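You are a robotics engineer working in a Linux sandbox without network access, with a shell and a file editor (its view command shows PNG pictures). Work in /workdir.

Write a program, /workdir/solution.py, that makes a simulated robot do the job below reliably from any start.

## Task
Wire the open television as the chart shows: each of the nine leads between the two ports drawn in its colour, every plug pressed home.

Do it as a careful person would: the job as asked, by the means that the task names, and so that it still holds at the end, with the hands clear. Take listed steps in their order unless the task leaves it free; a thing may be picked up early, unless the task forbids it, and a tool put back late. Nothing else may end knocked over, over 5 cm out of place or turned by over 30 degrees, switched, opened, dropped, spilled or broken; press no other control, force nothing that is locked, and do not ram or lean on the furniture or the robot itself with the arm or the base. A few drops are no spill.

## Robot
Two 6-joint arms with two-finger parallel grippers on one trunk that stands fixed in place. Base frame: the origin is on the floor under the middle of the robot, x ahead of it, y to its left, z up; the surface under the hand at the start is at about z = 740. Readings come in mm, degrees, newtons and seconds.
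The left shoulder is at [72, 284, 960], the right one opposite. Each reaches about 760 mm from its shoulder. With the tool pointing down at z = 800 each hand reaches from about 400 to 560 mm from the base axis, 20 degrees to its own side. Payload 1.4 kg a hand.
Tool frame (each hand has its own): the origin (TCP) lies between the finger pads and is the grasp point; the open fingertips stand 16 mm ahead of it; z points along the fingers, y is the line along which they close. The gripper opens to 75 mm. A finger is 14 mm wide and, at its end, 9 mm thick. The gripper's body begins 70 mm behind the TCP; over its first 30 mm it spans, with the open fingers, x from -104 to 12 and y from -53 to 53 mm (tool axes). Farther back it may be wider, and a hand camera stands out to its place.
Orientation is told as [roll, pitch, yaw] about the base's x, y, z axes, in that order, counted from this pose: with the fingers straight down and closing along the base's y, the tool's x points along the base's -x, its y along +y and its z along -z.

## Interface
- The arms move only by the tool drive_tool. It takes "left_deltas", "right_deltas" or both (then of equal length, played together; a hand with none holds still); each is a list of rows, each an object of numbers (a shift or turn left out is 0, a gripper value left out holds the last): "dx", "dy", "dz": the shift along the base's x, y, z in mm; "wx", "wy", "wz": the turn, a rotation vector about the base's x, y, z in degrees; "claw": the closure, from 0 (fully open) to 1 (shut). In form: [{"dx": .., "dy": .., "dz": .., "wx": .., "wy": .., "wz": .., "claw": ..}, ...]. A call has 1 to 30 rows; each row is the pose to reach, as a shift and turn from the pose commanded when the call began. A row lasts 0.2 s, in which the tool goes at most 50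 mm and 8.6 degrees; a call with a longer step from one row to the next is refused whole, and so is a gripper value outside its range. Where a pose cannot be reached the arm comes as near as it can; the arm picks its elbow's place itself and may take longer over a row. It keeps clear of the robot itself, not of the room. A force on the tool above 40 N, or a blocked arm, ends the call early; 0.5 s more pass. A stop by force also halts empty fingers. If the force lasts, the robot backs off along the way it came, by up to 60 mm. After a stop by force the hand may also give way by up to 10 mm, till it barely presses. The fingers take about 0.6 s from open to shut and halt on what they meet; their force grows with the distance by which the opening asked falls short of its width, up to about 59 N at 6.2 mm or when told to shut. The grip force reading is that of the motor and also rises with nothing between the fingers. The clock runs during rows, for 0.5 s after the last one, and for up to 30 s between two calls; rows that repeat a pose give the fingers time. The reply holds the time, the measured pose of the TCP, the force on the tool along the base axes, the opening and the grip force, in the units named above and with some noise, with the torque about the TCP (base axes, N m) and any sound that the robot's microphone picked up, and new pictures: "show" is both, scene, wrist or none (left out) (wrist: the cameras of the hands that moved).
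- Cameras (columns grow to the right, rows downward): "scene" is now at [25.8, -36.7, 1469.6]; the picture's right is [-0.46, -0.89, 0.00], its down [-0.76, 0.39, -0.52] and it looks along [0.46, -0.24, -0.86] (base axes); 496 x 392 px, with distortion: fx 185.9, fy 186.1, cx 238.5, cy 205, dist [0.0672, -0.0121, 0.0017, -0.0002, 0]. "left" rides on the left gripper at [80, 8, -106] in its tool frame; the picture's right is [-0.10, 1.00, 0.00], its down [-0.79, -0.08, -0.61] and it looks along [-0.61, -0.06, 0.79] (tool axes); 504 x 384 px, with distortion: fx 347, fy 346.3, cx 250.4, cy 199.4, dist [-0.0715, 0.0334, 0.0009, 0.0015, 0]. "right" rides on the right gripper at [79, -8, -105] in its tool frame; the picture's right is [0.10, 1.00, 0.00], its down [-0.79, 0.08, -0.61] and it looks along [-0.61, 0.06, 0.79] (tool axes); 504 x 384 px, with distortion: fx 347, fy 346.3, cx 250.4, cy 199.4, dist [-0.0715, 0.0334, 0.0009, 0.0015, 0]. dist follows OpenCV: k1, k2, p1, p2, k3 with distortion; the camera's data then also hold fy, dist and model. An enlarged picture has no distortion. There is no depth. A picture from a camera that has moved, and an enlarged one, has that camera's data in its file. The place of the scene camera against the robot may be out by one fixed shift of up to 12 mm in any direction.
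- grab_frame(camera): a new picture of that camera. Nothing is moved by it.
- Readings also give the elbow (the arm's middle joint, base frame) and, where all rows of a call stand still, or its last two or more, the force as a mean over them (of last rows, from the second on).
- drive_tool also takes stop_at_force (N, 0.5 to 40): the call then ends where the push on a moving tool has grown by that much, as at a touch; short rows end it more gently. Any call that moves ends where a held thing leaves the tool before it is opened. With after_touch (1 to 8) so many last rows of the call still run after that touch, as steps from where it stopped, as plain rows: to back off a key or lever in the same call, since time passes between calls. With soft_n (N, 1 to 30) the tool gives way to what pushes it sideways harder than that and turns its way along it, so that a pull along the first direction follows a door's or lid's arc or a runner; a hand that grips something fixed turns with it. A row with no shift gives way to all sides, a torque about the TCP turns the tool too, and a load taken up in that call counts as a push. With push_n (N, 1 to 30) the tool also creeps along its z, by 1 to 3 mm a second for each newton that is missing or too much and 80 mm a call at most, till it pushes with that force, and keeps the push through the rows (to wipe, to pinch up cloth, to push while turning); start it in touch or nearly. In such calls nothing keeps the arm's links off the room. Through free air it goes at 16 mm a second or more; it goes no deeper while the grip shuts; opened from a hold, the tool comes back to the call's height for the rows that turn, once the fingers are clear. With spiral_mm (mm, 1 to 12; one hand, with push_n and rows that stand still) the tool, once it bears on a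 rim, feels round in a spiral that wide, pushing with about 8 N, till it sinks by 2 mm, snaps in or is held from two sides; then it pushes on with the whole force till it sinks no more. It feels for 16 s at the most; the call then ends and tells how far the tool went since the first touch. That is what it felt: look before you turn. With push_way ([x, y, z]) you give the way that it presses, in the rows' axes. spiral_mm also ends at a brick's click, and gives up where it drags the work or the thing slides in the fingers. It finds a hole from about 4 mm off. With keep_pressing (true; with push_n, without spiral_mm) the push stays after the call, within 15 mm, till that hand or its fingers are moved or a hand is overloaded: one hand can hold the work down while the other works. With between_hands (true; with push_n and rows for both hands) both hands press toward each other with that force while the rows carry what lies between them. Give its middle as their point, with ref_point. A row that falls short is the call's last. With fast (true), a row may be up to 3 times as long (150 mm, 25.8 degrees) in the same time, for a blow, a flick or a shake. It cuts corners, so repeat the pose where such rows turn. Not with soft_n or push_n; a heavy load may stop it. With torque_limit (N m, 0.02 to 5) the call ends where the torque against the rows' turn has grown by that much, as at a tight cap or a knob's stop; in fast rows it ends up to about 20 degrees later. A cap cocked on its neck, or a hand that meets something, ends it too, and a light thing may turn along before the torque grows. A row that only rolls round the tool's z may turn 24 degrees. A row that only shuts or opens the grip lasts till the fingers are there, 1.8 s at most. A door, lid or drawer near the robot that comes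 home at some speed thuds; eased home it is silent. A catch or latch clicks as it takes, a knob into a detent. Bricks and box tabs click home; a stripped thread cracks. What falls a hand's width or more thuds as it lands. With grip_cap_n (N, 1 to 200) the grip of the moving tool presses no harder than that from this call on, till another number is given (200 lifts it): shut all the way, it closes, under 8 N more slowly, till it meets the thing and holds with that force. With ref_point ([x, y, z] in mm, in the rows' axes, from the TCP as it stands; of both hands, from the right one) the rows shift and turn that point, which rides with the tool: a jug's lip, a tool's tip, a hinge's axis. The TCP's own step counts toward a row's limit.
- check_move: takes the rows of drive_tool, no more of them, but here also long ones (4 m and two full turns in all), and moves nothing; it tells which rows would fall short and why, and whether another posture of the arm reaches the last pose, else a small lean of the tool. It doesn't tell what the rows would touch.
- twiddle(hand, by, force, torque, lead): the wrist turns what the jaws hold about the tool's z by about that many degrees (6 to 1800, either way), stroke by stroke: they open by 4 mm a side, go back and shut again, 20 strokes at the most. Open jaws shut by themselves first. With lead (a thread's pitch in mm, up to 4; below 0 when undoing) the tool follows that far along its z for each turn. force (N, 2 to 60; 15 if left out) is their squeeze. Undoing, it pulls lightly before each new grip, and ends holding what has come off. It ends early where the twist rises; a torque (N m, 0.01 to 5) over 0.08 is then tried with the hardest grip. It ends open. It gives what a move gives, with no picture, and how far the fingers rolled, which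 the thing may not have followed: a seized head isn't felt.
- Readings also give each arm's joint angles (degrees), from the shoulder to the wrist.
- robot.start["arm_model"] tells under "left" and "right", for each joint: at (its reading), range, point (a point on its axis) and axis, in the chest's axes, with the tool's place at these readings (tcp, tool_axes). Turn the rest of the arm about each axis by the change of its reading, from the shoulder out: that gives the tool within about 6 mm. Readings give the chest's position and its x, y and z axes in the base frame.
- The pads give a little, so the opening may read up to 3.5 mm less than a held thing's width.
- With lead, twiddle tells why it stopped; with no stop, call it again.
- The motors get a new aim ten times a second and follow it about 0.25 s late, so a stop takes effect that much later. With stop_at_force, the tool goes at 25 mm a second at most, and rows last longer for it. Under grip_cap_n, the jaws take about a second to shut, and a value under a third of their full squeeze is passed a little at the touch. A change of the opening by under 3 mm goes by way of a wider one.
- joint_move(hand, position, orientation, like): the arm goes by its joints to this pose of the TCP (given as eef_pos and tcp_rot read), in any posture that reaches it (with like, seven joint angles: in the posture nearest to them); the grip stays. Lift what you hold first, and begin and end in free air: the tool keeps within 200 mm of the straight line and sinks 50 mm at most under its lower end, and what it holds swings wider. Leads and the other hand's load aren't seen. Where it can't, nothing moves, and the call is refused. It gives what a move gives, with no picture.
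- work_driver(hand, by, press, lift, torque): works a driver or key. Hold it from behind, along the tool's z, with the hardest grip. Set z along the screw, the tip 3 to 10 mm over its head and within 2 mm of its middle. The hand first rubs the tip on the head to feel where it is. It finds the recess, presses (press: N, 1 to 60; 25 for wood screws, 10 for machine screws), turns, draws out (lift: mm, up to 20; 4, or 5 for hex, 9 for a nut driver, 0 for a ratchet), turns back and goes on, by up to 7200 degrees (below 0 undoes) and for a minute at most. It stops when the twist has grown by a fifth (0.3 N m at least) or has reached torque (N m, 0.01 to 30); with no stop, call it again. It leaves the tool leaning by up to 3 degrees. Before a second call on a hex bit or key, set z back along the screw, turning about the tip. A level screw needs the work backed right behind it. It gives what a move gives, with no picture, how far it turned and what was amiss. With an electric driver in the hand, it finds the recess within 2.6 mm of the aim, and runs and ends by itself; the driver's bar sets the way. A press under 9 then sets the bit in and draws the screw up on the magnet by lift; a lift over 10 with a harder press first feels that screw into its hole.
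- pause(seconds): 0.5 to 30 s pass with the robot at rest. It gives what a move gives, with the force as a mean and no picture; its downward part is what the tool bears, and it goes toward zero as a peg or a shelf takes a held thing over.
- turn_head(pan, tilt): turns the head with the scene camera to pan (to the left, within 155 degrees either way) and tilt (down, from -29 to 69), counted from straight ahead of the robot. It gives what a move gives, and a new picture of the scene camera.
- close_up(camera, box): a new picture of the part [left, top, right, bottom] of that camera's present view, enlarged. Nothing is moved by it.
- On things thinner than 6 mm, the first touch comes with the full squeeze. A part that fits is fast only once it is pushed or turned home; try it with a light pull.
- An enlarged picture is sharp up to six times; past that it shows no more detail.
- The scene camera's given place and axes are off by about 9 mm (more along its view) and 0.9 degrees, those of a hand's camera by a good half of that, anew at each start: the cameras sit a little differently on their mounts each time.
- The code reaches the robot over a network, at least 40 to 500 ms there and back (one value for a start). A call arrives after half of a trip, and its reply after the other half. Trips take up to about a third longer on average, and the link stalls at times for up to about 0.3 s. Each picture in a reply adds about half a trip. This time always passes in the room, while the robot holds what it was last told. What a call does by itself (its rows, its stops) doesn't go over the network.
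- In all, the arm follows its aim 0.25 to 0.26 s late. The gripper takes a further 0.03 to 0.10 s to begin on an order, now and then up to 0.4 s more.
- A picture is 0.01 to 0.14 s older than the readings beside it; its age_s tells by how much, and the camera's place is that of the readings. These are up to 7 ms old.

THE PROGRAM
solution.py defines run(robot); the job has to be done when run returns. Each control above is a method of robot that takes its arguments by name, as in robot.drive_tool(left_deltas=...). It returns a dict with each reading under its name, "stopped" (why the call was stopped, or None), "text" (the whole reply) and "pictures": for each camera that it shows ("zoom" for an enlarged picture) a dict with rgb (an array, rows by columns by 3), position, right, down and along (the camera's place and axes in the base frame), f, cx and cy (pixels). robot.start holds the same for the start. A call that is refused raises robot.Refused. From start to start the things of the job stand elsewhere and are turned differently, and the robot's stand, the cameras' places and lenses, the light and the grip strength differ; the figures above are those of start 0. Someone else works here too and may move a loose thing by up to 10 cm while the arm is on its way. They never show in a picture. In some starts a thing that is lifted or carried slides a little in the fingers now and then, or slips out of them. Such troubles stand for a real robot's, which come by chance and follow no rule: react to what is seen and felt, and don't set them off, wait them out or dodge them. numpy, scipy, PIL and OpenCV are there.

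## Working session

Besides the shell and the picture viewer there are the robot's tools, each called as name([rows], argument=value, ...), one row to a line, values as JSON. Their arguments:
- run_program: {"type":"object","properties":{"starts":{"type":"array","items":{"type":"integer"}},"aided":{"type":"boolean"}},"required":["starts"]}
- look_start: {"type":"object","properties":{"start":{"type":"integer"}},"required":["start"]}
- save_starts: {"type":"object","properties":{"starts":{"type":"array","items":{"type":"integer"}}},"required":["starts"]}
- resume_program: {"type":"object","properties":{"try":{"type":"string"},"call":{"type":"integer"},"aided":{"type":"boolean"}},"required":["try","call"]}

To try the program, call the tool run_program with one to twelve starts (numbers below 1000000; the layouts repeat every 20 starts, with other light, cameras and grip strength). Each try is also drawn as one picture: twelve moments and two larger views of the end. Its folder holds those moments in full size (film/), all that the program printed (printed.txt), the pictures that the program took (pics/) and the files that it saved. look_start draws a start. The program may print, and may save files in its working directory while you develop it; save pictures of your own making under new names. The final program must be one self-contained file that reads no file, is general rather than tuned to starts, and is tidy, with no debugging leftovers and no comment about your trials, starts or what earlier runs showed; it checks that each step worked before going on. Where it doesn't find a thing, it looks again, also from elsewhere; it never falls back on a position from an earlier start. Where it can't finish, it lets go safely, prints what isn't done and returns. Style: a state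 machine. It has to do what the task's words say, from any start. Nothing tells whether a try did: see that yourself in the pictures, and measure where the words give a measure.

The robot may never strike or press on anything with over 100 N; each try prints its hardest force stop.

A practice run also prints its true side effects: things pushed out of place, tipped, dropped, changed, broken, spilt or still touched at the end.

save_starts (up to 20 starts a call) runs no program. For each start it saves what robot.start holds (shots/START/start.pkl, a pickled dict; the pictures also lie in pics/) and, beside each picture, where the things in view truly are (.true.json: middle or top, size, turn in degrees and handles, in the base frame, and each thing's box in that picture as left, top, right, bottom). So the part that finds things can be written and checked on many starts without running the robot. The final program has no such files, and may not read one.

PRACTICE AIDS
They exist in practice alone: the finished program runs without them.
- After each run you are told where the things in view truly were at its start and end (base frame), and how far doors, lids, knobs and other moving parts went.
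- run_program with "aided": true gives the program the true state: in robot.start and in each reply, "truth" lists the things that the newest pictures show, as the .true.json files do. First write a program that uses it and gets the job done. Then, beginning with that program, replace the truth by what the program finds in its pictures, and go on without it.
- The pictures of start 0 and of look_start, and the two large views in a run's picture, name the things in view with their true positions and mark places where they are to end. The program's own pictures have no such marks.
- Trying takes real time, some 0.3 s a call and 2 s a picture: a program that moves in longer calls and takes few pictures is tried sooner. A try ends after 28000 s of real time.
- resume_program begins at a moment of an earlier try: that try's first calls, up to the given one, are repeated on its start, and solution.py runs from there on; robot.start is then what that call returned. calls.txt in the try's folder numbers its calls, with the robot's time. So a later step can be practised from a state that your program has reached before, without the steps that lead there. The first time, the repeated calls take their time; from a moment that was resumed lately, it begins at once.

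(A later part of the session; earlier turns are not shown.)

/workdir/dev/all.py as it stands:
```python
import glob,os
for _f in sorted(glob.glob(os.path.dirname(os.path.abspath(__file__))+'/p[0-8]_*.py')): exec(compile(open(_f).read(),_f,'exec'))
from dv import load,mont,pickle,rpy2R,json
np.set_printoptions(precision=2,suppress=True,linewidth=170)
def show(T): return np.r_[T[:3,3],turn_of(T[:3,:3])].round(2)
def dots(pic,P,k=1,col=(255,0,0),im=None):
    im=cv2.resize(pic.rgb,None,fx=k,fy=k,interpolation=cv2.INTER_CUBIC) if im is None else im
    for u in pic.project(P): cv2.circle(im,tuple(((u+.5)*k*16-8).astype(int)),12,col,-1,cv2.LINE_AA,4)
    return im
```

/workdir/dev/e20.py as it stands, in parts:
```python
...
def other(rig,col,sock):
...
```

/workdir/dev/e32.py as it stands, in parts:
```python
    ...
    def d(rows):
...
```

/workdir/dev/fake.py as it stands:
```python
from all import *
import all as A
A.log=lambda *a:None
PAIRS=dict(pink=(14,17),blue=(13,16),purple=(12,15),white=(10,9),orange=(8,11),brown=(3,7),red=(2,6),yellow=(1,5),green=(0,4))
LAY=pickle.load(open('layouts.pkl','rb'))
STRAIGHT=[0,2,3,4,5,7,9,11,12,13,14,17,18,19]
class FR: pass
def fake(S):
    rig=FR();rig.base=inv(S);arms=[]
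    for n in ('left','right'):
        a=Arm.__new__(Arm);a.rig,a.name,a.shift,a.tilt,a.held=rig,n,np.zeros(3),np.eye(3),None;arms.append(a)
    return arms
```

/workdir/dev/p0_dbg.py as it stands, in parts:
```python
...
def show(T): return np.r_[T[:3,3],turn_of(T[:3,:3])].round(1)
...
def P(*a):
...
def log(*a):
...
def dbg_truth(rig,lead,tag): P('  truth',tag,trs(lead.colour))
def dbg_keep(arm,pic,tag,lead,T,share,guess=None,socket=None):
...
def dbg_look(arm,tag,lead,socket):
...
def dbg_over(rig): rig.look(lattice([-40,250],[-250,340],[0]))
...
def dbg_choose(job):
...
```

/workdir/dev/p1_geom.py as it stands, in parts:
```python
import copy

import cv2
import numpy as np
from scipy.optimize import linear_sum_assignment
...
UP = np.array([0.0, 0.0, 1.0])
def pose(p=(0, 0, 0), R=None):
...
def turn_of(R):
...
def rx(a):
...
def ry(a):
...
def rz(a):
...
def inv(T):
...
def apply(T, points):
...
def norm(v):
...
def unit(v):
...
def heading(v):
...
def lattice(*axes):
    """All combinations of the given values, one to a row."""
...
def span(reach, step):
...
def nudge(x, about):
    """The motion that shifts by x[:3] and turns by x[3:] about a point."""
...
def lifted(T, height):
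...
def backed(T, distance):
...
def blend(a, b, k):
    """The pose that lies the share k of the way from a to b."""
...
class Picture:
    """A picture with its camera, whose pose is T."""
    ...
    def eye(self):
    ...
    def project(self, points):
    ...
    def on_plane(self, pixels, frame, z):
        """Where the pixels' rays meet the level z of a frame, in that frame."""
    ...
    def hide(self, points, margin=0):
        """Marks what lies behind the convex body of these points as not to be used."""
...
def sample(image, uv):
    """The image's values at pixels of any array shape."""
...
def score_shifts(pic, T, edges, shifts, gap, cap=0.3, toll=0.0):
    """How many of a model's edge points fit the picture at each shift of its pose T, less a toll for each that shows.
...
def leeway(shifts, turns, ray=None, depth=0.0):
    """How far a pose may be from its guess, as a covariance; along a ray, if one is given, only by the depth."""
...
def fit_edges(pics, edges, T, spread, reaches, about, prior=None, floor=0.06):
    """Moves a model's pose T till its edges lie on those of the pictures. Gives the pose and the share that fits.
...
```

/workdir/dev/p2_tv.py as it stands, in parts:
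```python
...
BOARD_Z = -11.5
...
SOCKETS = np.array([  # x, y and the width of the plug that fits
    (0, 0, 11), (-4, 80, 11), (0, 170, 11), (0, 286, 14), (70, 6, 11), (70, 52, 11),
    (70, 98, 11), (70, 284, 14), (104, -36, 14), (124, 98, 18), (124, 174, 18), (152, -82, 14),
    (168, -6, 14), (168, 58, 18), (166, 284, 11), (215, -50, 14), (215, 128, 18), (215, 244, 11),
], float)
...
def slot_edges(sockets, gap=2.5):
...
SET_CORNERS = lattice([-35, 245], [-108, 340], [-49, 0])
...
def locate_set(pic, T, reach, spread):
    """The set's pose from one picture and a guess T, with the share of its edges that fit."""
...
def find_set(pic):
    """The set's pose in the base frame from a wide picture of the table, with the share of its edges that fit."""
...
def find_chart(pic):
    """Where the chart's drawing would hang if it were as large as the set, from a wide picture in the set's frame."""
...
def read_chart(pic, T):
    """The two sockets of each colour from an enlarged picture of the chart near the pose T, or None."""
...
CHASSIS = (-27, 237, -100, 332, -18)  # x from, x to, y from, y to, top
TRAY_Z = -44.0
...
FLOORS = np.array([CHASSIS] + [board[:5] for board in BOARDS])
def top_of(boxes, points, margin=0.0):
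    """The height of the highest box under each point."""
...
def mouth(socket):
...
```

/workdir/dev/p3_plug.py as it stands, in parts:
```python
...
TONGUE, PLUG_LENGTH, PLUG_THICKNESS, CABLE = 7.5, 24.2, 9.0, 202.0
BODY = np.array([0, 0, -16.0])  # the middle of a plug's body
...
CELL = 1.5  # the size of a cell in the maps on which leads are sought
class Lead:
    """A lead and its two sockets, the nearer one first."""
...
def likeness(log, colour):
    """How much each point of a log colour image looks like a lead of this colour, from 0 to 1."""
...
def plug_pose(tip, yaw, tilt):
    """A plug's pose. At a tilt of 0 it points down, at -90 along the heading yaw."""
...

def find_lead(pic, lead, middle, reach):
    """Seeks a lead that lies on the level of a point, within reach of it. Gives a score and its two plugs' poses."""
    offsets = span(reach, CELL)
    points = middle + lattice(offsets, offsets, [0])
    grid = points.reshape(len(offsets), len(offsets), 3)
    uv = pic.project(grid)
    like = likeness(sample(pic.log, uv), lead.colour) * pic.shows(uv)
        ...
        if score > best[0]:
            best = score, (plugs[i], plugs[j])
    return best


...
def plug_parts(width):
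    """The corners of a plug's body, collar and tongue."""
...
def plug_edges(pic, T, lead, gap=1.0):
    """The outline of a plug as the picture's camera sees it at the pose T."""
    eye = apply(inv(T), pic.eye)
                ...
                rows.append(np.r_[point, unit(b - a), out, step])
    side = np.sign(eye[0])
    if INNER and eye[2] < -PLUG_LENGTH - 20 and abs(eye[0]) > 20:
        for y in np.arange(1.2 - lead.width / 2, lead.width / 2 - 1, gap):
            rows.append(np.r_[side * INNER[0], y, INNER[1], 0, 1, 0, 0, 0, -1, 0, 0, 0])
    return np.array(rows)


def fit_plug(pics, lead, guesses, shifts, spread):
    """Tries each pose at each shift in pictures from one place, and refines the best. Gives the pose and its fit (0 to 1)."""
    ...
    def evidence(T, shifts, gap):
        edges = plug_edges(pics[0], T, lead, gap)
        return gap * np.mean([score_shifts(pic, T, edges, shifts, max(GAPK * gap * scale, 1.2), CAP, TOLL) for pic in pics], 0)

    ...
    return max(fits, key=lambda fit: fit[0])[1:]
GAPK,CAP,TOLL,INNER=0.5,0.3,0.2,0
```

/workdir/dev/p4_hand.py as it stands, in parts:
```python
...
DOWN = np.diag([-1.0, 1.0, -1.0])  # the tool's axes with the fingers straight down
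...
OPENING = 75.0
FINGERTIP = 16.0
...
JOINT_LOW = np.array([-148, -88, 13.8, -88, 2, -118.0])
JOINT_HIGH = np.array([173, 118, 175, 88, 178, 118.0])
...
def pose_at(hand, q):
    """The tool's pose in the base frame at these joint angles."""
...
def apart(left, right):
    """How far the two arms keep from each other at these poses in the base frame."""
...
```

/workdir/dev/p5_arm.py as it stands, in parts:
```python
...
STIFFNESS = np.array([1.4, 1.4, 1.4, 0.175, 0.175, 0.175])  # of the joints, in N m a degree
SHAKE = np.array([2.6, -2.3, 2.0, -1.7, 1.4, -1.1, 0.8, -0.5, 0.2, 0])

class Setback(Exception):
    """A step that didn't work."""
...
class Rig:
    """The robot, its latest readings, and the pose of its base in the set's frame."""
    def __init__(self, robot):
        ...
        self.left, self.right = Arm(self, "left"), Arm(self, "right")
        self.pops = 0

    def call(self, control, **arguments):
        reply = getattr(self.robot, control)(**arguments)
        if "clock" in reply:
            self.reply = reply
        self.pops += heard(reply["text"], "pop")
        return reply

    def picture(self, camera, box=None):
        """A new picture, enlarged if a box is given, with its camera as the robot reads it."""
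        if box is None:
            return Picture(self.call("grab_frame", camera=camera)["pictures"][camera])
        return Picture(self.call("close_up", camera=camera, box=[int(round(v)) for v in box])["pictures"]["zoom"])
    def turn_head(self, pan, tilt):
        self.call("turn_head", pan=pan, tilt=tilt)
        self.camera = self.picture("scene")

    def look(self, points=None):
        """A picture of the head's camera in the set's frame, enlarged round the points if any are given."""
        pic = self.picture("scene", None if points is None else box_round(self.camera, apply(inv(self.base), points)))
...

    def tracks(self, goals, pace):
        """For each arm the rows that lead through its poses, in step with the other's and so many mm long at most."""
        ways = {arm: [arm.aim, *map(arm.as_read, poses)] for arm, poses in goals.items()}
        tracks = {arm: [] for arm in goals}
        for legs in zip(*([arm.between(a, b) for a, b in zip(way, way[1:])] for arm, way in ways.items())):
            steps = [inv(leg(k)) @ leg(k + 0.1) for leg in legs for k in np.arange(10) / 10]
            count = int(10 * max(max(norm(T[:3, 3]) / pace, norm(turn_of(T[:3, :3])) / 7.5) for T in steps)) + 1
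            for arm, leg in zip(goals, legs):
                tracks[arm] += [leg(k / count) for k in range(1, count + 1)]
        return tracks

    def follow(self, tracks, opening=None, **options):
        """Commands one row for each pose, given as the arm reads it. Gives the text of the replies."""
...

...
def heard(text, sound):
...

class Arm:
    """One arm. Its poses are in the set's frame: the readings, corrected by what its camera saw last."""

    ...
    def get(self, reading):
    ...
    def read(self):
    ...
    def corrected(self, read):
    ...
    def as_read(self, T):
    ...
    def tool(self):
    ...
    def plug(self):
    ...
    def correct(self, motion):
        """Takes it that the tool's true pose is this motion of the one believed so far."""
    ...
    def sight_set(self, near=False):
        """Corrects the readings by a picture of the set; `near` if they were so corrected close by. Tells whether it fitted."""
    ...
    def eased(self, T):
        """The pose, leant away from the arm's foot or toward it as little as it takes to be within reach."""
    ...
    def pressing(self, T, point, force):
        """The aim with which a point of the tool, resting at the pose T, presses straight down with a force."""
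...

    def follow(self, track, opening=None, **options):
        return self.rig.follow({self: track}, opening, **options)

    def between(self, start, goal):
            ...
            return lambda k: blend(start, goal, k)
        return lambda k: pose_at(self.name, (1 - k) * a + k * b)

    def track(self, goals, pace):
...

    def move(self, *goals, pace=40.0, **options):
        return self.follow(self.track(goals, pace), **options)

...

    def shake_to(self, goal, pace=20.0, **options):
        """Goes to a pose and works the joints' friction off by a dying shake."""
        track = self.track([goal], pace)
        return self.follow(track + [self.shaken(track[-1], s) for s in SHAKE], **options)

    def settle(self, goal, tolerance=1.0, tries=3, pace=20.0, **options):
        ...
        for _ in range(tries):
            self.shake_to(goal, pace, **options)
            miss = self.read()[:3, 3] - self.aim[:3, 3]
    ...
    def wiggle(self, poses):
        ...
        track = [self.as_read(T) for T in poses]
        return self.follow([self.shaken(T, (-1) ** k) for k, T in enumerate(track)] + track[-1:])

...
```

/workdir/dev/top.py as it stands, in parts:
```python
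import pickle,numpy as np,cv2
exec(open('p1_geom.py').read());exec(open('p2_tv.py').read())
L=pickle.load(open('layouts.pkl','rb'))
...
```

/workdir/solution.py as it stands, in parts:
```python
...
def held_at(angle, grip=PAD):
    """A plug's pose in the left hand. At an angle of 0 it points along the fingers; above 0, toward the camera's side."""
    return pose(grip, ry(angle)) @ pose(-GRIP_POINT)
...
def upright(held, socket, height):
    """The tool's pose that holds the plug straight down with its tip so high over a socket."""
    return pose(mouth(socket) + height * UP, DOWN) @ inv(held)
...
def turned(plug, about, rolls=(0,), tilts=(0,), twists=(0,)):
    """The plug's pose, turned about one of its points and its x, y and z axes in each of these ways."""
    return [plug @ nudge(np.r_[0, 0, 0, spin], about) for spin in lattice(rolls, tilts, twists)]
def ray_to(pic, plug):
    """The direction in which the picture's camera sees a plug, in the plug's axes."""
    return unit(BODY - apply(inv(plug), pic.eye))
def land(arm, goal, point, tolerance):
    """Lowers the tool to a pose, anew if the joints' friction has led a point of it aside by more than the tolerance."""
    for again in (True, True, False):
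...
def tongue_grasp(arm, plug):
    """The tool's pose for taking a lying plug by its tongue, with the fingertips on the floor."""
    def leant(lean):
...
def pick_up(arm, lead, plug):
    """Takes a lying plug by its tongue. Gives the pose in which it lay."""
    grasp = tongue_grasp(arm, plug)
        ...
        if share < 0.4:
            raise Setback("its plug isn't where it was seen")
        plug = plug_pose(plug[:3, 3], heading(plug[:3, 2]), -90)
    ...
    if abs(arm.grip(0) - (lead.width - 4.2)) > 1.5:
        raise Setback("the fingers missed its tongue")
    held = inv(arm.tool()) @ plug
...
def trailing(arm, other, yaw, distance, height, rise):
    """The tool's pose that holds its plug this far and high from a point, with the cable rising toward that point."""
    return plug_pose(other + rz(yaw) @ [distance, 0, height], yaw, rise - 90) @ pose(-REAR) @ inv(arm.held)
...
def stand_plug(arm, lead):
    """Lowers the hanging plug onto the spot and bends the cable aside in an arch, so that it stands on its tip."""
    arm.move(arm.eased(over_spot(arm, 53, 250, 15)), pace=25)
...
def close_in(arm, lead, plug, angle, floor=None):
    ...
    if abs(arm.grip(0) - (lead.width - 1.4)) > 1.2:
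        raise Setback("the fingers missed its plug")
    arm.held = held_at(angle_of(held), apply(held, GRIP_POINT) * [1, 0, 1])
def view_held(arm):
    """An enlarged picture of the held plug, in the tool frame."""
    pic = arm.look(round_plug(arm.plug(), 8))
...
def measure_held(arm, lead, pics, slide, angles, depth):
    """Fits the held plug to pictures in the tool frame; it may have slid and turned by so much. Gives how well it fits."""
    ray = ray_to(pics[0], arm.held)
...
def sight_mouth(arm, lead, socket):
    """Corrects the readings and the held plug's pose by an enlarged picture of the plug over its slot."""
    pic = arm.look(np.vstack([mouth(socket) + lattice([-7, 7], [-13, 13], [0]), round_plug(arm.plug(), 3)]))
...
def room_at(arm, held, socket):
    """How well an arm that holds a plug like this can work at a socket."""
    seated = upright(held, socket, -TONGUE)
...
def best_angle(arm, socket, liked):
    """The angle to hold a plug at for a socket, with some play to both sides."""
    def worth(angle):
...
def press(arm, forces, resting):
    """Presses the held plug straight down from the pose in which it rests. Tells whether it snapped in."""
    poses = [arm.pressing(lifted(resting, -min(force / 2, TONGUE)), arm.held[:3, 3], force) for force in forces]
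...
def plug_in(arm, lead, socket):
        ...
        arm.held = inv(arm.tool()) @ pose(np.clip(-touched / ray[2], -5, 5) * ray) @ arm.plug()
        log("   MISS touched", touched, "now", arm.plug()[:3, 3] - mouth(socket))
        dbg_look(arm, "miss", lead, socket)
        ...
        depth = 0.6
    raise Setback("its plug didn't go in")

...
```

```bash
cd /workdir/dev; mkdir -p old4; cp p[0-8]_*.py old4/; python - <<'E'
import re
def sub(f,a,b,n=1):
    s=open(f).read();assert s.count(a)>=1,(f,a);open(f,'w').write(s.replace(a,b) if n==0 else s.replace(a,b,n))
sub('p1_geom.py','import copy\n','import copy\nimport re\nfrom collections import Counter\n')
sub('p3_plug.py','GAPK,CAP,TOLL,INNER=0.5,0.3,0.2,0\n','')
sub('p3_plug.py','max(GAPK * gap * scale, 1.2), CAP, TOLL)','max(0.5 * gap * scale, 1.2), 0.2, 0.3)')
sub('p3_plug.py','''    side = np.sign(eye[0])
    if INNER and eye[2] < -PLUG_LENGTH - 20 and abs(eye[0]) > 20:
''','''    if eye[2] < -PLUG_LENGTH - 20 and abs(eye[0]) > 20:
''')
sub('p3_plug.py','np.r_[side * INNER[0], y, INNER[1], 0','np.r_[np.sign(eye[0]) * 4.1, y, -23.8, 0')
sub('p3_plug.py','"""The outline of a plug as the picture\'s camera sees it at the pose T."""','"""The outline of a plug and the edge of its rear face, as the picture\'s camera sees them at the pose T."""')
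sub('p3_plug.py','''def find_lead(pic, lead, middle, reach):
    """Seeks a lead that lies on the level of a point, within reach of it. Gives a score and its two plugs' poses."""
    offsets = span(reach, CELL)
    points = middle + lattice(offsets, offsets, [0])
    grid = points.reshape(len(offsets), len(offsets), 3)
''','''def find_lead(pic, lead, low, high):
    """Seeks a lead that lies on the bench or the set, between two corners. Gives a score and its two plugs' poses."""
    xs, ys = np.arange(low[0], high[0], CELL), np.arange(low[1], high[1], CELL)
    points = lattice(xs, ys, [TRAY_Z + PLUG_THICKNESS / 2])
    grid = points.reshape(len(xs), len(ys), 3)
''')
sub('p3_plug.py','''            best = score, (plugs[i], plugs[j])
    return best
''','''            best = score, [come_to_rest(pic, plug) for plug in (plugs[i], plugs[j])]
    return best


def come_to_rest(pic, plug):
    """The pose of a lying plug, moved along the camera's ray onto the set if that is where the ray comes down."""
    tip = pic.on_plane(pic.project(plug[:3, 3]), np.eye(4), BOARD_Z + PLUG_THICKNESS / 2)[0]
    return pose(tip, plug[:3, :3]) if top_of(FLOORS, tip) > TRAY_Z else plug


def seated_plug(socket):
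    return plug_pose(mouth(socket) - TONGUE * UP, 0, 0)


def stands_in(pic, lead, socket):
    """How much the place of a seated plug's upper half has the lead's colour, from 0 to 1."""
    middle = mouth(socket) + 13 * UP
    grid = (middle + lattice(span(40, 1), span(40, 1), [0])).reshape(81, 81, 3)
    like = likeness(sample(pic.log, pic.project(grid)), lead.colour)
    return float(cv2.blur(like, (int(lead.width) - 2, 9))[38:43, 38:43].max())
''')

# ---- arm
sub('p5_arm.py','''SHAKE = np''','''FELL_SHORT = re.compile(r"(\\w+) hand out of reach.*?row (\\d+).*?short by ([\\d.]+) mm and ([\\d.]+) deg")
SHAKE = np''')
sub('p5_arm.py','        self.pops = 0\n','        self.sounds = Counter()\n')
sub('p5_arm.py','''        reply = getattr(self.robot, control)(**arguments)
        if "clock" in reply:
            self.reply = reply
        self.pops += heard(reply["text"], "pop")
        return reply
''','''        try:
            reply = getattr(self.robot, control)(**arguments)
        except self.robot.Refused as refusal:
            raise Setback(f"{control} was refused ({refusal})") from refusal
        if "clock" in reply:
            self.reply = reply
        for sounds in re.findall(r"heard:(.*)", reply["text"]):
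            self.sounds.update(re.findall(r"\\w+", sounds))
        return reply
''')
sub('p5_arm.py','''        self.call("turn_head", pan=pan, tilt=tilt)
        self.camera = self.picture("scene")
''','''        self.camera = Picture(self.call("turn_head", pan=pan, tilt=tilt)["pictures"]["scene"])
''')
s=open('p5_arm.py').read()
a=s.index('    def follow(self, tracks, opening=None, **options):');b=s.index('class Arm:')
s=s[:a]+'''    def follow(self, tracks, opening=None):
        """Commands one row for each pose, given as the arm reads it."""
        for first in range(0, max(map(len, tracks.values())), 30):
            batches = {arm: track[first:first + 30] for arm, track in tracks.items()}
            reply = self.call("drive_tool", **{f"{arm.name}_deltas": arm.rows(batch, opening) for arm, batch in batches.items()})
            short = FELL_SHORT.search(reply["text"])
            for arm, batch in batches.items():
                arm.aim = batch[int(short[2]) - 1] if short else batch[-1]
                if reply["stopped"] or short and short[1] == arm.name and (float(short[3]) > 5 or float(short[4]) > 3):
                    arm.aim = arm.read()
                log("  drive", arm, len(batch), None, reply)
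            if reply["stopped"]:
                raise Setback(f"a move was stopped ({reply['stopped']})")
            if short and any(norm((arm.aim - track[-1])[:3, 3]) > 25 for arm, track in tracks.items()):
                raise Setback("a pose was out of reach")
            if short:
                return

    def move(self, goals, pace=40.0):
        self.follow(self.tracks(goals, pace))


'''+s[b:]
s=s.replace('''    def follow(self, track, opening=None, **options):
        return self.rig.follow({self: track}, opening, **options)
''','''    def rows(self, track, opening):
        steps = [np.r_[T[:3, 3] - self.aim[:3, 3], turn_of(T[:3, :3] @ self.aim[:3, :3].T)] for T in track]
        rows = [dict(zip(("dx", "dy", "dz", "wx", "wy", "wz"), map(float, step))) for step in steps]
        if opening is not None:
            rows[0]["claw"] = 1 - float(opening) / OPENING
        return rows

    def follow(self, track, opening=None):
        self.rig.follow({self: track}, opening)
''')
s=s.replace('''        return lambda k: pose_at(self.name, (1 - k) * a + k * b)
''','''        b = np.clip(b, JOINT_LOW + 1, JOINT_HIGH - 1)
        return lambda k: pose_at(self.name, (1 - k) * a + k * b)
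''')
s=s.replace('''pace=40.0, **options):
        return self.follow(self.track(goals, pace), **options)''','''pace=40.0, opening=None):
        self.follow(self.track(goals, pace), opening)''')
s=s.replace('def shake_to(self, goal, pace=20.0, **options):','def shake_to(self, goal, pace=20.0, opening=None):')
s=s.replace('return self.follow(track + [self.shaken(track[-1], s) for s in SHAKE], **options)','self.follow(track + [self.shaken(track[-1], s) for s in SHAKE], opening)')
s=s.replace('pace=20.0, **options):\n        """Goes to a pose in free','pace=20.0, opening=None):\n        """Goes to a pose in free')
s=s.replace('self.shake_to(goal, pace, **options)','self.shake_to(goal, pace, opening)')
s=s.replace('return self.follow([self.shaken(T, (-1)','self.follow([self.shaken(T, (-1)')
s=s.replace('''    def look(self, points=None):
        """A picture of the hand's camera''','''    def holds(self):
        return self.held is not None and self.get("grip_width") > 2.5

    def look(self, points=None):
        """A picture of the hand's camera''')
s=s.replace('''        return ways''','''        return ways''')
s=s.replace('''        ways = {arm: [arm.aim, *map(arm.as_read, poses)] for arm, poses in goals.items()}
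        tracks = {arm: [] for arm in goals}
        for legs in zip(*([arm.between(a, b) for a, b in zip(way, way[1:])] for arm, way in ways.items())):
''','''        tracks = {arm: [arm.aim] for arm in goals}
        for poses in zip(*goals.values()):
            legs = [arm.between(tracks[arm][-1], arm.as_read(T)) for arm, T in zip(goals, poses)]
''')
s=s.replace('''                tracks[arm] += [leg(k / count) for k in range(1, count + 1)]
        return tracks
''','''                tracks[arm] += [leg(k / count) for k in range(1, count + 1)]
        return {arm: track[1:] for arm, track in tracks.items()}
''')
open('p5_arm.py','w').write(s)
E
grep -h "heard" ../runs/042_start13/log.txt | head -3; grep -h "heard" ../runs/0[23]*/printed.txt ../runs/0[34]*/log.txt 2>/dev/null | sed 's/.*heard/heard/' | cut -c1-60 | sort | uniq -c | sort -rn | head
```

```text
  #57 l t=108 n=7 [162.7  58.4  20.5   0.5 -17.4   0.3] F [-1.7  1.3 12.9] w 16.5 heard: snap
  #91 l t=167 n=7 [203.3 126.9  19.4  -0.3 -30.5  -0.3] F [-0.3  0.2 13.5] w 16.6 heard: snap
  #145 l t=269 n=7 [ 7.  -1.9 24.8  0.1 10.9 -0.6] F [-3.3 -1.1 14.9] w 9.6 heard: snap
      8 heard: snap
      2 heard: thud
      2 heard: snap | stopped in row 3 (left hand): it sank and bear
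      2 heard: pop
      1 heard: thud | stopped in row 12 (right hand): the held thing
      1 heard: snap | stops so far: 1, the hardest at 40 N | stopped
```

```bash
cd /workdir/dev; cat > p6_work.py <<'E'


# ---------------------------------------------------------------- handling plugs
# The right hand holds a plug by its tongue, across the fingers; the left holds it by its body, along them.

PAD = np.array([0.0, 0.0, 12.5])  # where between the fingers a plug is held
GRIP_POINT = np.array([0.0, 0.0, -18.0])  # where on a plug the left hand holds it
BY_TONGUE = pose([0, 0, 11], ry(-90))
REAR = np.array([0.0, 0.0, -PLUG_LENGTH])
TIP_CORNERS = lattice([-7.3, 7.3], [0], [FINGERTIP])
SPOT = np.array([70.0, -72.0, CHASSIS[4]])  # a free place on the chassis, where a plug is stood on its tip
LIFT = [(205, 60), (175, 120), (120, 185), (70, 235), (60, 275)]  # distance and height of the cable's held end
ARCH = [(53, 197, 15), (75, 182, 15), (112, 150, 15), (138, 105, 20)]  # the same, and the cable's rise there
AIMS = [(0, 0), (0, 0), (1.3, 0), (-1.3, 0), (0, 0.9), (0, -0.9), (0, 0)]  # how far beside a slot's middle each try aims
PRESS = 14.0


def held_at(angle, grip=PAD):
    """A plug's pose in the left hand. At an angle of 0 it points along the fingers; above 0, toward the camera's side."""
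    return pose(grip, ry(angle)) @ pose(-GRIP_POINT)


def angle_of(held):
    return np.degrees(np.arctan2(held[0, 2], held[2, 2]))


def upright(held, socket, height):
    """The tool's pose that holds the plug straight down with its tip so high over a socket."""
    return pose(mouth(socket) + height * UP, DOWN) @ inv(held)


def round_plug(plug, reach):
    return apply(plug, lattice([0], [-reach - 13, reach + 13], [-PLUG_LENGTH - reach, reach]))


def turned(plug, about, rolls=(0,), tilts=(0,), twists=(0,)):
    """The plug's pose, turned about one of its points and its x, y and z axes in each of these ways."""
    return [plug @ nudge(np.r_[0, 0, 0, spin], about) for spin in lattice(rolls, tilts, twists)]


def ray_to(pic, plug):
    """The direction in which the picture's camera sees a plug, in the plug's axes."""
    return unit(BODY - apply(inv(plug), pic.eye))


def land(arm, goal, point, tolerance):
    """Lowers the tool to a pose, anew if the joints' friction has led a point of it aside by more than the tolerance."""
    for again in (True, True, False):
        arm.shake_to(goal, 4)
        miss = (apply(arm.tool(), point) - apply(goal, point)) * [1, 1, 0]
        log("   land", apply(arm.tool(), point) - apply(goal, point))
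        if not again or (abs(miss[:2]) < tolerance).all():
            return
        arm.aim = pose(0.4 * miss @ arm.rig.base[:3, :3]) @ arm.aim
        arm.move(lifted(goal, 4))


def tongue_grasp(arm, plug):
    """The tool's pose for taking a lying plug by its tongue, with the fingertips on the floor."""
    def leant(lean):
        T = plug_pose(apply(plug, [0, 0, 0.3]), heading(plug[:3, 2]), lean) @ pose(-PAD)
        return lifted(T, plug[2, 3] - PLUG_THICKNESS / 2 - apply(T, TIP_CORNERS)[:, 2].min())

    return max(map(leant, range(0, -30, -5)), key=lambda T: min(arm.room(T), arm.room(lifted(T, 50)), 2))


def pick_up(arm, lead, plug):
    """Takes a lying plug by its tongue. Gives the pose in which it lay."""
    grasp = tongue_grasp(arm, plug)
    arm.move(arm.eased(lifted(grasp, 130)), lifted(grasp, 55), opening=60)
    for reach, levels, swing, height in ((30, (-8, 0, 8), 18, 18), (6, (0,), 6, 9), (3, (0,), 6, None)):
        pic = arm.look(round_plug(plug, reach))
        shifts = lattice(span(reach, 1.5), span(reach, 1.5), levels)
        plug, share = fit_plug([pic], lead, turned(plug, BODY, rolls=span(swing, 6)), shifts, leeway((10, 10, 10), (3, 3, 3)))
        dbg_keep(arm, pic, "lying", lead, plug, share)
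        if share < 0.4:
            raise Setback("its plug isn't where it was seen")
        plug = plug_pose(plug[:3, 3], heading(plug[:3, 2]), -90)
        grasp = tongue_grasp(arm, plug)
        if height:
            arm.settle(lifted(grasp, height), 1.2, 2, opening=lead.width + 5)
    land(arm, lifted(grasp, -2), PAD, 1.0)
    if abs(arm.grip(0) - (lead.width - 4.2)) > 1.5:
        raise Setback("the fingers missed its tongue")
    held = inv(arm.tool()) @ plug
    log("picked", held[:3, 3], angle_of(held))
    arm.held = pose([held[0, 3], 0, 12.0], ry(angle_of(held)))
    return plug


def trailing(arm, other, yaw, distance, height, rise=0):
    """The tool's pose that holds its plug this far and high from a point, with the cable rising toward that point."""
    return plug_pose(other + rz(yaw) @ [distance, 0, height], yaw, rise - 90) @ pose(-REAR) @ inv(arm.held)


def way_up(arm, plug, other):
    """The tool's poses that lift a lead by a plug without dragging it, till its plug at the other point hangs free."""
    length = apply(plug, REAR) - other
    way = [trailing(arm, other, heading(length), min(distance, norm(length)), height) for distance, height in LIFT]
    return [arm.eased(T) for T in (lifted(arm.tool(), 20), *way)]


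def over_spot(arm, distance, height, rise):
    return max((trailing(arm, SPOT, yaw, distance, height, rise) for yaw in range(-90, -40, 5)), key=lambda T: min(arm.room(T), 2))


def stand_plug(arm, lead):
    """Lowers the hanging plug onto the spot and bends the cable aside in an arch, so that it stands on its tip."""
    arm.move(arm.eased(over_spot(arm, 53, 260, 15)), pace=25)
    arm.sight_set()
    measure_held(arm, lead, [view_held(arm)], 2, span(40, 8), 1.0)
    arm.settle(over_spot(arm, 53, 225, 15), 2, 2)
    arm.move(*[over_spot(arm, *step) for step in ARCH], pace=10)


def close_in(arm, lead, plug, hold, floor=None):
    """Comes at a plug, looking at it on the way, till it is at the pose `hold` between the open fingers.

    Its tip may stand on a floor. Gives its pose in the tool frame.
    """
    for distance, reach, wide in ((50, 24, 20), (22, 5, 8), (8, 3, 0), (0, 3, 0)):
        goal = backed(plug @ inv(hold), distance)
        if arm.room(goal) < -5:
            raise Setback("its plug is out of reach")
        arm.settle(goal, 1.5 if distance else 1.0, 2, 20 if distance else 5, opening=lead.width + 24)
        pic = arm.look(round_plug(plug, reach))
        shifts = lattice(span(reach, reach / 13), span(reach, reach / 13), [0])
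        if floor is None:
            shifts = shifts @ pic.T[:3, :3].T
        guesses = turned(plug, np.zeros(3), span(wide / 2, 10), span(wide, 9), span(wide, 20))
        found, share = fit_plug([pic], lead, guesses, shifts, leeway((6, 6, 6), (4, 6, 6), ray_to(pic, plug), 1.0))
        if floor is not None:
            ray = found[:3, 3] - pic.eye
            found = pose(ray * (floor + 0.3 - found[2, 3]) / ray[2]) @ found
        dbg_keep(arm, pic, "close", lead, found, share, plug)
        if share < 0.42:
            raise Setback("its plug isn't where it should be")
        plug = found
    return inv(arm.tool()) @ plug


def take_body(arm, lead, plug, angle, floor=None):
    held = close_in(arm, lead, plug, held_at(angle), floor)
    if abs(arm.grip(0) - (lead.width - 1.4)) > 1.2:
        raise Setback("the fingers missed its plug")
    arm.held = held_at(angle_of(held), apply(held, GRIP_POINT) * [1, 0, 1])


def take_tongue(arm, lead, plug):
    held = close_in(arm, lead, plug, BY_TONGUE)
    if abs(arm.grip(0) - (lead.width - 3.5)) > 2.5:
        raise Setback("the fingers missed its tongue")
    arm.held = pose(held[:3, 3] * [1, 0, 1], ry(angle_of(held)))


def view_held(arm):
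    """An enlarged picture of the held plug, in the tool frame."""
    pic = arm.look(round_plug(arm.plug(), 8))
    pic.T = arm.mount
    return pic


def measure_held(arm, lead, pics, slide, angles, depth, play=3.0):
    """Fits the held plug to pictures in the tool frame; it may have slid and turned by so much. Gives how well it fits."""
    ray = ray_to(pics[0], arm.held)
    across = arm.held[:3, :3] @ unit(np.cross(ray, [0, 1, 0]))
    shifts = np.array([a * across + [0, b, 0] for a in span(slide, 0.25) for b in span(1.5, 0.5)])
    spread = leeway((2, 1, 2), (0.7, play, 0.7), ray, depth)
    held, share = fit_plug(pics, lead, turned(arm.held, apply(inv(arm.held), PAD), tilts=angles), shifts, spread)
    dbg_keep(arm, pics[-1], "held", lead, held, share, arm.held)
    if share > 0.35:
        arm.held = held
    return share


def check_hold(arm, lead, pics):
    """Measures the held plug anew: near where it was, and farther off if it doesn't fit there."""
    if measure_held(arm, lead, pics, 3, span(4, 4), 0.7) < 0.55:
        measure_held(arm, lead, pics, 7, span(28, 4), 1.0)


def sight_mouth(arm, lead, socket):
    """Corrects the readings and the held plug's pose by an enlarged picture of the plug over its slot."""
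    pic = arm.look(np.vstack([mouth(socket) + lattice([-7, 7], [-13, 13], [0]), round_plug(arm.plug(), 3)]))
    in_hand = copy.deepcopy(pic)
    in_hand.T = arm.mount
    measure_held(arm, lead, [in_hand], 2.5, [0], 0.0, 0.3)
    for part in plug_parts(lead.width):
        pic.hide(apply(arm.plug(), part), 5)
    edges, ray = slot_edges(SOCKETS[[socket]], 0.5), unit(mouth(socket) - pic.eye)
    shifts = lattice(span(5, 0.25), span(5, 0.25), [0]) @ pic.T[:3, :3].T
    shifts -= np.outer(shifts @ ray, ray)
    start = pose(shifts[score_shifts(pic, np.eye(4), edges, shifts, 6, 1.0).argmax()])
    T, share = fit_edges([pic], edges, start, leeway((3, 3, 3), (0, 0, 0), ray), (8, 5, 4), mouth(socket), floor=0.1)
    dbg_keep(arm, pic, "slot", lead, T, share, arm.plug(), socket)
    if share > 0.45:
        arm.correct(inv(T))
    return share > 0.45


def room_at(arm, held, socket):
    """How well an arm that holds a plug like this can work at a socket."""
    seated = upright(held, socket, -TONGUE)
    return min(map(arm.room, [upright(held, socket, 18), seated, arm.pressing(seated, held[:3, 3], PRESS)]))


def best_angle(arm, socket, liked):
    """The angle to hold a plug at for a socket, with some play to both sides."""
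    def worth(angle):
        return min(3, *(room_at(arm, held_at(angle + play), socket) for play in (-5, 5))) - abs(angle - liked) / 15

    return max(range(0, 46, 3), key=worth)


def press(arm, forces, resting):
    """Presses the held plug straight down from the pose in which it rests."""
    arm.move(*[arm.pressing(lifted(resting, -min(force / 2, TONGUE)), arm.held[:3, 3], force) for force in forces])
    log("   press", forces[-1], arm.plug()[2, 3], arm.rig.sounds["snap"])


def plug_in(arm, lead, socket):
    """Brings the held plug from over a socket home into it, which a snap tells."""
    sounds, depth = arm.rig.sounds, 1.0
    for aside in AIMS:
        snaps = sounds["snap"]
        arm.settle(upright(arm.held, socket, 4), 0.8, 2)
        if not sight_mouth(arm, lead, socket):
            arm.settle(upright(arm.held, socket, 9), 2, 1)
            arm.sight_set(near=True)
            sight_mouth(arm, lead, socket)
            arm.settle(upright(arm.held, socket, 4), 0.8, 2)
        land(arm, pose([*aside, 0]) @ upright(arm.held, socket, -depth), arm.held[:3, 3], (0.9, 0.6))
        resting = arm.corrected(arm.aim)
        press(arm, [1, 2, 3, 3], resting)
        touched = arm.plug()[2, 3]
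        press(arm, [5, 7, 9, 11, PRESS, PRESS, PRESS], resting)
        if sounds["snap"] == snaps and arm.plug()[2, 3] < touched - 2:
            press(arm, [17, 20, 22, 22, 22], resting)
        if sounds["snap"] > snaps:
            return
        press(arm, [8, 3, 2], resting)
        ray = unit(arm.plug()[:3, 3] - (arm.tool() @ arm.mount)[:3, 3])
        arm.held = inv(arm.tool()) @ pose(np.clip(-touched / ray[2], -5, 5) * ray) @ arm.plug()
        log("   MISS touched", touched, "now", arm.plug()[:3, 3] - mouth(socket))
        dbg_look(arm, "miss", lead, socket)
        arm.move(upright(arm.held, socket, 9), pace=10)
        check_hold(arm, lead, [view_held(arm)])
        if room_at(arm, arm.held, socket) < -3:
            break
        depth = 0.6
    raise Setback("its plug didn't go in")


def withdraw(arm, lead, rise=60):
    """Opens the fingers a little and draws them back."""
    arm.grip(lead.width + 16)
    arm.held, clear = None, backed(arm.tool(), 25)
    arm.move(clear, pace=20)
    dbg_seated(arm, lead)
    arm.move(arm.eased(lifted(clear, rise)), pace=20)


def let_go(arm, lead):
    """Takes the load off a seated plug and lets go of it."""
    arm.wiggle([blend(arm.corrected(arm.aim), lifted(arm.tool(), -1), k) for k in (0.4, 0.7, 1, 1, 1)])
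    withdraw(arm, lead)


def meeting(left, right, anchor, holds, busy=None):
    """The pose at which the hands pass a plug, within a cable's reach of a point.

    holds: the plug's pose in the left and in the right hand. busy: a pose of the left hand to keep clear of.
    """
    liked, weights = np.array([-60, -25, 0, 0, 100, 80]), np.array([0.025, 0.05, 0.1, 0.06, 0.03, 0.03])
    choices = lattice(range(-90, 0, 15), range(-55, -10, 10), range(-30, 31, 15), range(-45, 46, 15), [100, 125, 150], [80, 110])
    costs, best = abs(choices - liked) @ weights, (-np.inf, None)
    for cost, (yaw, tilt, roll, twist, distance, height) in sorted(zip(costs, choices), key=lambda item: item[0]):
        if 7 - cost < best[0]:
            break
        plug = pose(anchor + rz(yaw) @ [distance, 0, height], rz(yaw) @ rx(roll) @ ry(tilt) @ rz(twist) @ DOWN)
        tools = [plug @ inv(hold) for hold in holds]
        room = min(7, right.room(tools[1]))
        if room - cost > best[0]:
            room = min(room, left.room(tools[0]), left.room(backed(tools[0], 50)), right.room(backed(tools[1], 50)) + 3,
                       apart(left.as_read(tools[0]), right.as_read(tools[1])) / 3 + 7,
                       7 if busy is None else apart(left.as_read(busy), right.as_read(tools[1])) / 3)
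            if room - cost > best[0]:
                best = room - cost, plug
                _dbg = (yaw, tilt, roll, twist, distance, height), room, apart(left.as_read(tools[0]), right.as_read(tools[1]))
    log("meeting", np.array(_dbg[0]), *_dbg[1:])
    return best[1]
E
cat > p7_job.py <<'E'


# ---------------------------------------------------------------- the job

PARKED = {"left": pose([100, 580, 1000], DOWN), "right": pose([100, -600, 1000], DOWN)}
VIEWS = [(0, 60), (-20, 52), (20, 52)]  # the head's pan and tilt
TRAY = np.array([(-90, -560, TRAY_Z), (330, -100, TRAY_Z)])
BENCH = np.array([(-160, -680, TRAY_Z), (400, 340, TRAY_Z)])
PATIENCE = 3  # so many setbacks with one lead, and the others come first
GIVE_UP = 6


class Job:
    """The state machine. Each state is a method that gives the next one; a setback leads to `recover`."""

    def __init__(self, robot):
        self.rig = Rig(robot)
        self.left, self.right = self.rig.left, self.rig.right
        self.leads, self.lead = [], None
        self.plugs = self.way_up = self.meeting = None

    def run(self):
        state = self.survey
        while state is not None:
            log("STATE", state.__name__, self.lead and self.lead.colour, self.rig.reply["clock"])
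            try:
                state = state()
            except Setback as setback:
                log("SETBACK", state.__name__, setback)
                dbg_over(self.rig)
                state = self.after(setback)

    def after(self, setback):
        if self.lead is None or self.lead.setbacks > GIVE_UP + 2:
            print(f"Stopping: {setback}.")
            self.report()
            return None
        print(f"Setback with the {self.lead.colour} lead: {setback}.")
        self.lead.setbacks += 1
        return self.recover

    def park(self):
        self.rig.move({arm: [arm.corrected(arm.as_read(arm.eased(arm.tool() @ pose()))), arm.corrected(PARKED[arm.name])] for arm in (self.left, self.right)})

    def views(self):
        """Turns the head to one view after another, and yields at each from which the set is found."""
        for pan, tilt in VIEWS:
            self.rig.turn_head(pan, tilt)
            T, share = find_set(self.rig.camera)
            log("set", pan, show(T), share)
            if share > 0.4:
                self.rig.base = inv(T)
                yield

    def survey(self):
        self.left.move(pose([300, 250, 1000], DOWN))
        self.park()
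        for _ in self.views():
            chart = find_chart(self.rig.look())
            pairs = read_chart(self.rig.look(apply(chart, SET_CORNERS * 1.2)), chart)
            if pairs:
                self.leads = [Lead(colour, sockets) for colour, sockets in pairs.items()]
                self.leads.sort(key=lambda lead: -mouth(lead.sockets[0]) @ [0.7, 1, 0])
                dbg_choose(self)
                return self.choose
        raise Setback("the set or its chart isn't to be seen")

    def choose(self):
        """Checks which plugs stand in their ports, and takes on the next lead."""
        self.park()
        for _ in self.views():
            pic = self.rig.look(SET_CORNERS)
            pic.T = inv(locate_set(pic, np.eye(4), 0, leeway((5, 5, 4), (1, 1, 2)))[0]) @ pic.T
            dbg_stands(self, pic)
            break
        waiting = [lead for lead in self.leads if len(lead.seated) < 2 and lead.setbacks < GIVE_UP]
        self.lead = min(waiting, key=lambda lead: lead.setbacks // PATIENCE, default=None)
        if self.lead is None:
            return self.finish
        return self.unplug if self.lead.seated else self.find

    def find(self):
        arm = self.right
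        for _ in self.views():
            for low, high in (TRAY, BENCH):
                pic = self.rig.look(lattice(*zip(low, high)))
                if high[1] < 0:
                    pic.hide(SET_CORNERS)
                score, plugs = find_lead(pic, self.lead, low - 40, high + 40)
                log("found", round(score, 2), [np.r_[plug[:3, 3], heading(plug[:3, 2])] for plug in plugs])
                if score > 1.0:
                    self.plugs = sorted(plugs, key=lambda plug: -arm.room(tongue_grasp(arm, plug)))
                    return self.pick
        raise Setback("it isn't to be seen")

    def pick(self):
        arm, (plug, other) = self.right, self.plugs
        arm.move(arm.eased(pose([100, -150, 200], DOWN)), arm.eased(pose([80, -70, 150], DOWN)), opening=70)
        arm.sight_set()
        length = plug[:3, 3] - other[:3, 3]
        if norm(length) > CABLE + 35:
            plug = plug_pose(plug[:3, 3], heading(length), -90)
        plug = pick_up(arm, self.lead, plug)
        self.way_up = [arm.tool(), *way_up(arm, plug, plug[:3, 3] - length)]
        arm.move(*self.way_up[1:], pace=25)
        return self.stand

    def stand(self):
        stand_plug(self.right, self.lead)
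        dbg_truth(self.rig, self.lead, "standing")
        return self.take

    def come_over(self, goal):
        """Brings the open left hand from high above to 55 mm behind a pose, and corrects it by looks at the set."""
        arm = self.left
        arm.move(arm.eased(pose([40, 150, 200], DOWN)), arm.eased(lifted(goal, 140)), opening=50)
        seen = arm.sight_set()
        arm.move(backed(goal, 55), pace=25)
        if not arm.sight_set(near=seen) and not seen:
            raise Setback("the left hand doesn't see the set")

    def take(self):
        plug, angle = plug_pose(SPOT - [6, 0, 0], -90, -10), best_angle(self.left, self.lead.sockets[0], 15)
        log("angle", angle)
        self.come_over(plug @ inv(held_at(angle)))
        take_body(self.left, self.lead, plug, angle, SPOT[2])
        return self.carry

    def plan_meeting(self):
        left, right, (first, second) = self.left, self.right, self.lead.sockets
        holds = held_at(best_angle(left, second, 25)), right.held
        self.meeting = meeting(left, right, mouth(first), holds, None if left.held is None else upright(left.held, first, 0))

    def carry(self):
        left, right, lead = self.left, self.right, self.lead
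        views = [view_held(left)]
        self.rig.move({arm: [lifted(arm.tool(), 30)] for arm in (left, right)}, 15)
        check_hold(left, lead, [*views, view_held(left)])
        if room_at(left, left.held, lead.sockets[0]) < -2:
            raise Setback("its plug sits badly in the hand")
        self.plan_meeting()
        starts = {arm: lifted(arm.tool(), 70) for arm in (left, right)}
        ends = {left: upright(left.held, lead.sockets[0], 25), right: self.meeting @ inv(right.held)}
        highs = {left: lifted(ends[left], 55), right: lifted(ends[right], 35)}
        self.rig.move({arm: [*(arm.eased(blend(starts[arm], highs[arm], k)) for k in (0, 0.5, 1)), ends[arm]] for arm in ends}, 20)
        return self.insert

    def insert(self):
        arm, lead, sounds = self.left, self.lead, self.rig.sounds
        socket = lead.sockets[len(lead.seated)]
        views = [view_held(arm)]
        for height in (17, 10):
            arm.settle(upright(arm.held, socket, height), 2, 1)
            arm.sight_set(near=height < 15)
        check_hold(arm, lead, [*views, view_held(arm)])
        plug_in(arm, lead, socket)
        pops = sounds["pop"]
        lead.seated.append(socket)
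        log("SEATED", lead.colour, socket)
        let_go(arm, lead)
        if sounds["pop"] > pops:
            lead.seated.remove(socket)
            raise Setback("its plug came out again")
        if len(lead.seated) == 1:
            return self.hand_over
        arm.move(arm.eased(lifted(arm.tool(), 90)))
        return self.choose

    def hand_over(self):
        left, right, lead = self.left, self.right, self.lead
        angle = best_angle(left, lead.sockets[1], 25)
        left.move(left.eased(backed(self.meeting @ inv(held_at(angle)), 90)), opening=60)
        left.sight_set()
        right.sight_set()
        measure_held(right, lead, [view_held(right)], 2, span(24, 8), 1.0)
        take_body(left, lead, right.plug(), angle)
        check_hold(left, lead, [view_held(left)])
        right.grip(40)
        right.held = None
        right.move(backed(right.tool(), 30), right.eased(lifted(backed(right.tool(), 90), 30)), pace=15)
        right.move(right.eased(pose([100, -220, 200], DOWN)))
        end = upright(left.held, lead.sockets[1], 25)
        left.move(*[left.eased(blend(left.tool(), lifted(end, 45), k)) for k in (0.5, 1)], end, pace=20)
        return self.insert

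    def unplug(self):
        """Pulls out the one seated plug of a lead whose other plug was lost, to begin anew."""
        arm, lead = self.left, self.lead
        socket = lead.seated[0]
        angle = best_angle(arm, socket, 15)
        self.come_over(upright(held_at(angle), socket, -TONGUE))
        take_body(arm, lead, seated_plug(socket), angle, -TONGUE)
        arm.move(lifted(arm.tool(), 40), pace=4)
        lead.seated.clear()
        return self.give

    def give(self):
        """Passes the left hand's plug to the right hand."""
        left, right, lead = self.left, self.right, self.lead
        anchor = mouth(lead.seated[0]) if lead.seated else np.array([40, 40, 130])
        left.move(left.eased(pose(UP * (anchor[2] + 90 - left.plug()[2, 3])) @ left.tool()), pace=20)
        check_hold(left, lead, [view_held(left)])
        plug = meeting(left, right, anchor, (left.held, BY_TONGUE))
        left.settle(plug @ inv(left.held), 2, 1)
        left.sight_set()
        right.move(right.eased(pose([100, -220, 220], DOWN)), right.eased(backed(plug @ inv(BY_TONGUE), 90)), opening=60)
        right.sight_set()
        take_tongue(right, lead, left.plug())
        return self.resume

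    def recover(self):
        """Draws back each hand that holds nothing, and goes on from what is still held."""
        left, right, lead = self.left, self.right, self.lead
        for arm in (left, right):
            if not arm.holds() and arm.tool()[2, 3] < 190:
                withdraw(arm, lead, 120)
            elif not arm.holds():
                arm.held = None
        if lead.setbacks >= GIVE_UP:
            return self.give_up
        return self.resume if right.holds() else self.give if left.holds() else self.choose

    def resume(self):
        """Goes on with the lead in the right hand alone."""
        left, right, lead = self.left, self.right, self.lead
        if left.holds():
            withdraw(left, lead)
        if lead.seated:
            self.plan_meeting()
            right.move(self.meeting @ inv(right.held), pace=15)
            return self.hand_over
        left.move(left.eased(lifted(left.tool(), 30)), left.eased(pose([40, 250, 220], DOWN)))
        right.move(right.eased(pose(UP * (290 - right.tool()[2, 3])) @ right.tool()), pace=20)
        return self.stand

    def give_up(self):
        """Lays the lead down, where it lay if it can, and lets go of it."""
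        left, right, lead = self.left, self.right, self.lead
        if left.holds():
            withdraw(left, lead, 120)
        if right.holds():
            if not lead.seated and self.way_up:
                right.move(right.eased(pose(UP * (290 - right.tool()[2, 3])) @ right.tool()), *self.way_up[::-1], pace=20)
            withdraw(right, lead, 120)
        return self.choose

    def finish(self):
        dbg_over(self.rig)
        self.report()

    def report(self):
        for lead in self.leads:
            if len(lead.seated) < 2:
                print(f"Not done: the {lead.colour} lead has {len(lead.seated)} of its 2 plugs in.")
        if not self.leads:
            print("Not done: no lead is wired.")
        elif all(len(lead.seated) == 2 for lead in self.leads):
            print("All leads are wired.")


def run(robot):
    Job(robot).run()
E
python - <<'E'
s=open('/workdir/dev/p7_job.py').read()
s=s.replace("self.rig.move({arm: [arm.corrected(arm.as_read(arm.eased(arm.tool() @ pose()))), arm.corrected(PARKED[arm.name])] for arm in (self.left, self.right)})",
"""ends = {arm: arm.corrected(PARKED[arm.name]) for arm in (self.left, self.right)}
        if any(norm((arm.tool() - T)[:3, 3]) > 50 for arm, T in ends.items()):
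            self.rig.move({arm: [T] for arm, T in ends.items()})""")
open('/workdir/dev/p7_job.py','w').write(s)
E
cat >> p0_dbg.py <<'E'
def dbg_seated(arm,lead):
    if arm.name=='left' and lead.seated and norm(arm.tool()[:3,3]-mouth(lead.seated[-1]))<70:
        socket=lead.seated[-1];G=seated_plug(socket);pic=arm.look(round_plug(G,8))
        dbg_keep(arm,pic,'seated',lead,G,0,None,socket)
def dbg_stands(job,pic):
    P('stands',_N[0],dict(job.rig.sounds),' '.join(f"{l.colour[:3]}{s}{'*' if s in l.seated else ''}={stands_in(pic,l,s):.2f}" for l in job.leads for s in l.sockets))
    pickle.dump(dict(T=pic.T,f=pic.f,c=pic.c,n=_N[0],seated={l.colour:list(l.seated) for l in job.leads}),open(f's{_N[0]:04d}.pkl','wb'))
E
cat > mt.py <<'E'
from fake import *
import time
for s in (2,11,19,18,13,12,0):
    L,R=fake(LAY[s][0]);R.held=pose(PAD,ry(-90));o=[]
    A.log=lambda *a:o.append(' '.join(str(np.round(v).astype(int).tolist()) for v in a[1:]).replace(', ',' '))
    t=time.time()
    for c in ('pink','brown','white','red','green'):
        lead=Lead(c,PAIRS[c]);L.held=held_at(best_angle(L,lead.sockets[0],15));a2=best_angle(L,lead.sockets[1],25)
        meeting(L,R,mouth(lead.sockets[0]),(held_at(a2),R.held),upright(L.held,lead.sockets[0],0))
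    meeting(L,R,np.array([40,40,130]),(held_at(15),BY_TONGUE))
    print(s,' | '.join(o),round(time.time()-t,1),flush=True)
E
python mt.py
```

```text
2 [-75 -35 15 0 125 80] 7 10 | [-60 -25 0 0 100 80] 7 10 | [-75 -25 0 0 100 80] 7 10 | [-75 -25 0 0 100 80] 7 10 | [-90 -25 0 0 100 80] 7 10 | [-90 -25 0 0 100 80] 5 -6 1.0
11 [-75 -45 0 0 150 80] 7 10 | [-60 -25 0 0 125 80] 7 10 | [-75 -25 0 0 100 80] 7 10 | [-60 -25 0 0 100 80] 7 10 | [-75 -25 0 0 100 80] 7 10 | [-90 -25 0 0 100 80] 5 -6 1.0
19 [-75 -35 30 15 125 80] 7 10 | [-30 -45 0 -30 100 80] 5 -5 | [-75 -25 0 15 100 80] 7 5 | [-60 -25 0 0 125 80] 4 -10 | [-60 -25 0 0 100 80] 2 -14 | [-75 -25 0 0 100 80] 5 -6 6.1
18 [-60 -55 15 -15 125 80] 7 10 | [-60 -35 0 0 125 80] 2 -14 | [-75 -25 0 0 150 80] 7 5 | [-60 -25 0 0 100 80] 4 -10 | [-75 -25 0 0 100 80] 4 -10 | [-75 -25 0 0 100 80] 5 -6 4.3
13 [-60 -25 0 0 125 80] 7 10 | [-45 -25 0 0 100 80] 5 -5 | [-60 -25 0 0 100 80] 7 0 | [-45 -25 0 0 100 80] 2 -14 | [-60 -25 0 0 100 80] -1 -23 | [-75 -25 0 0 100 80] 5 -6 9.5
12 [-60 -55 15 -15 125 80] 7 10 | [-45 -45 0 -15 100 80] 6 5 | [-60 -45 0 -15 100 80] 7 10 | [-60 -25 0 0 100 80] 7 5 | [-75 -25 0 0 100 80] 7 5 | [-75 -25 0 0 100 80] 5 -6 1.4
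0 [-75 -35 0 0 150 80] 7 10 | [-60 -35 0 0 100 80] 5 -5 | [-75 -25 0 0 100 80] 7 10 | [-60 -25 0 0 100 80] 5 -5 | [-75 -25 0 0 100 80] 5 -5 | [-90 -25 0 0 100 80] 5 -6 1.3
```

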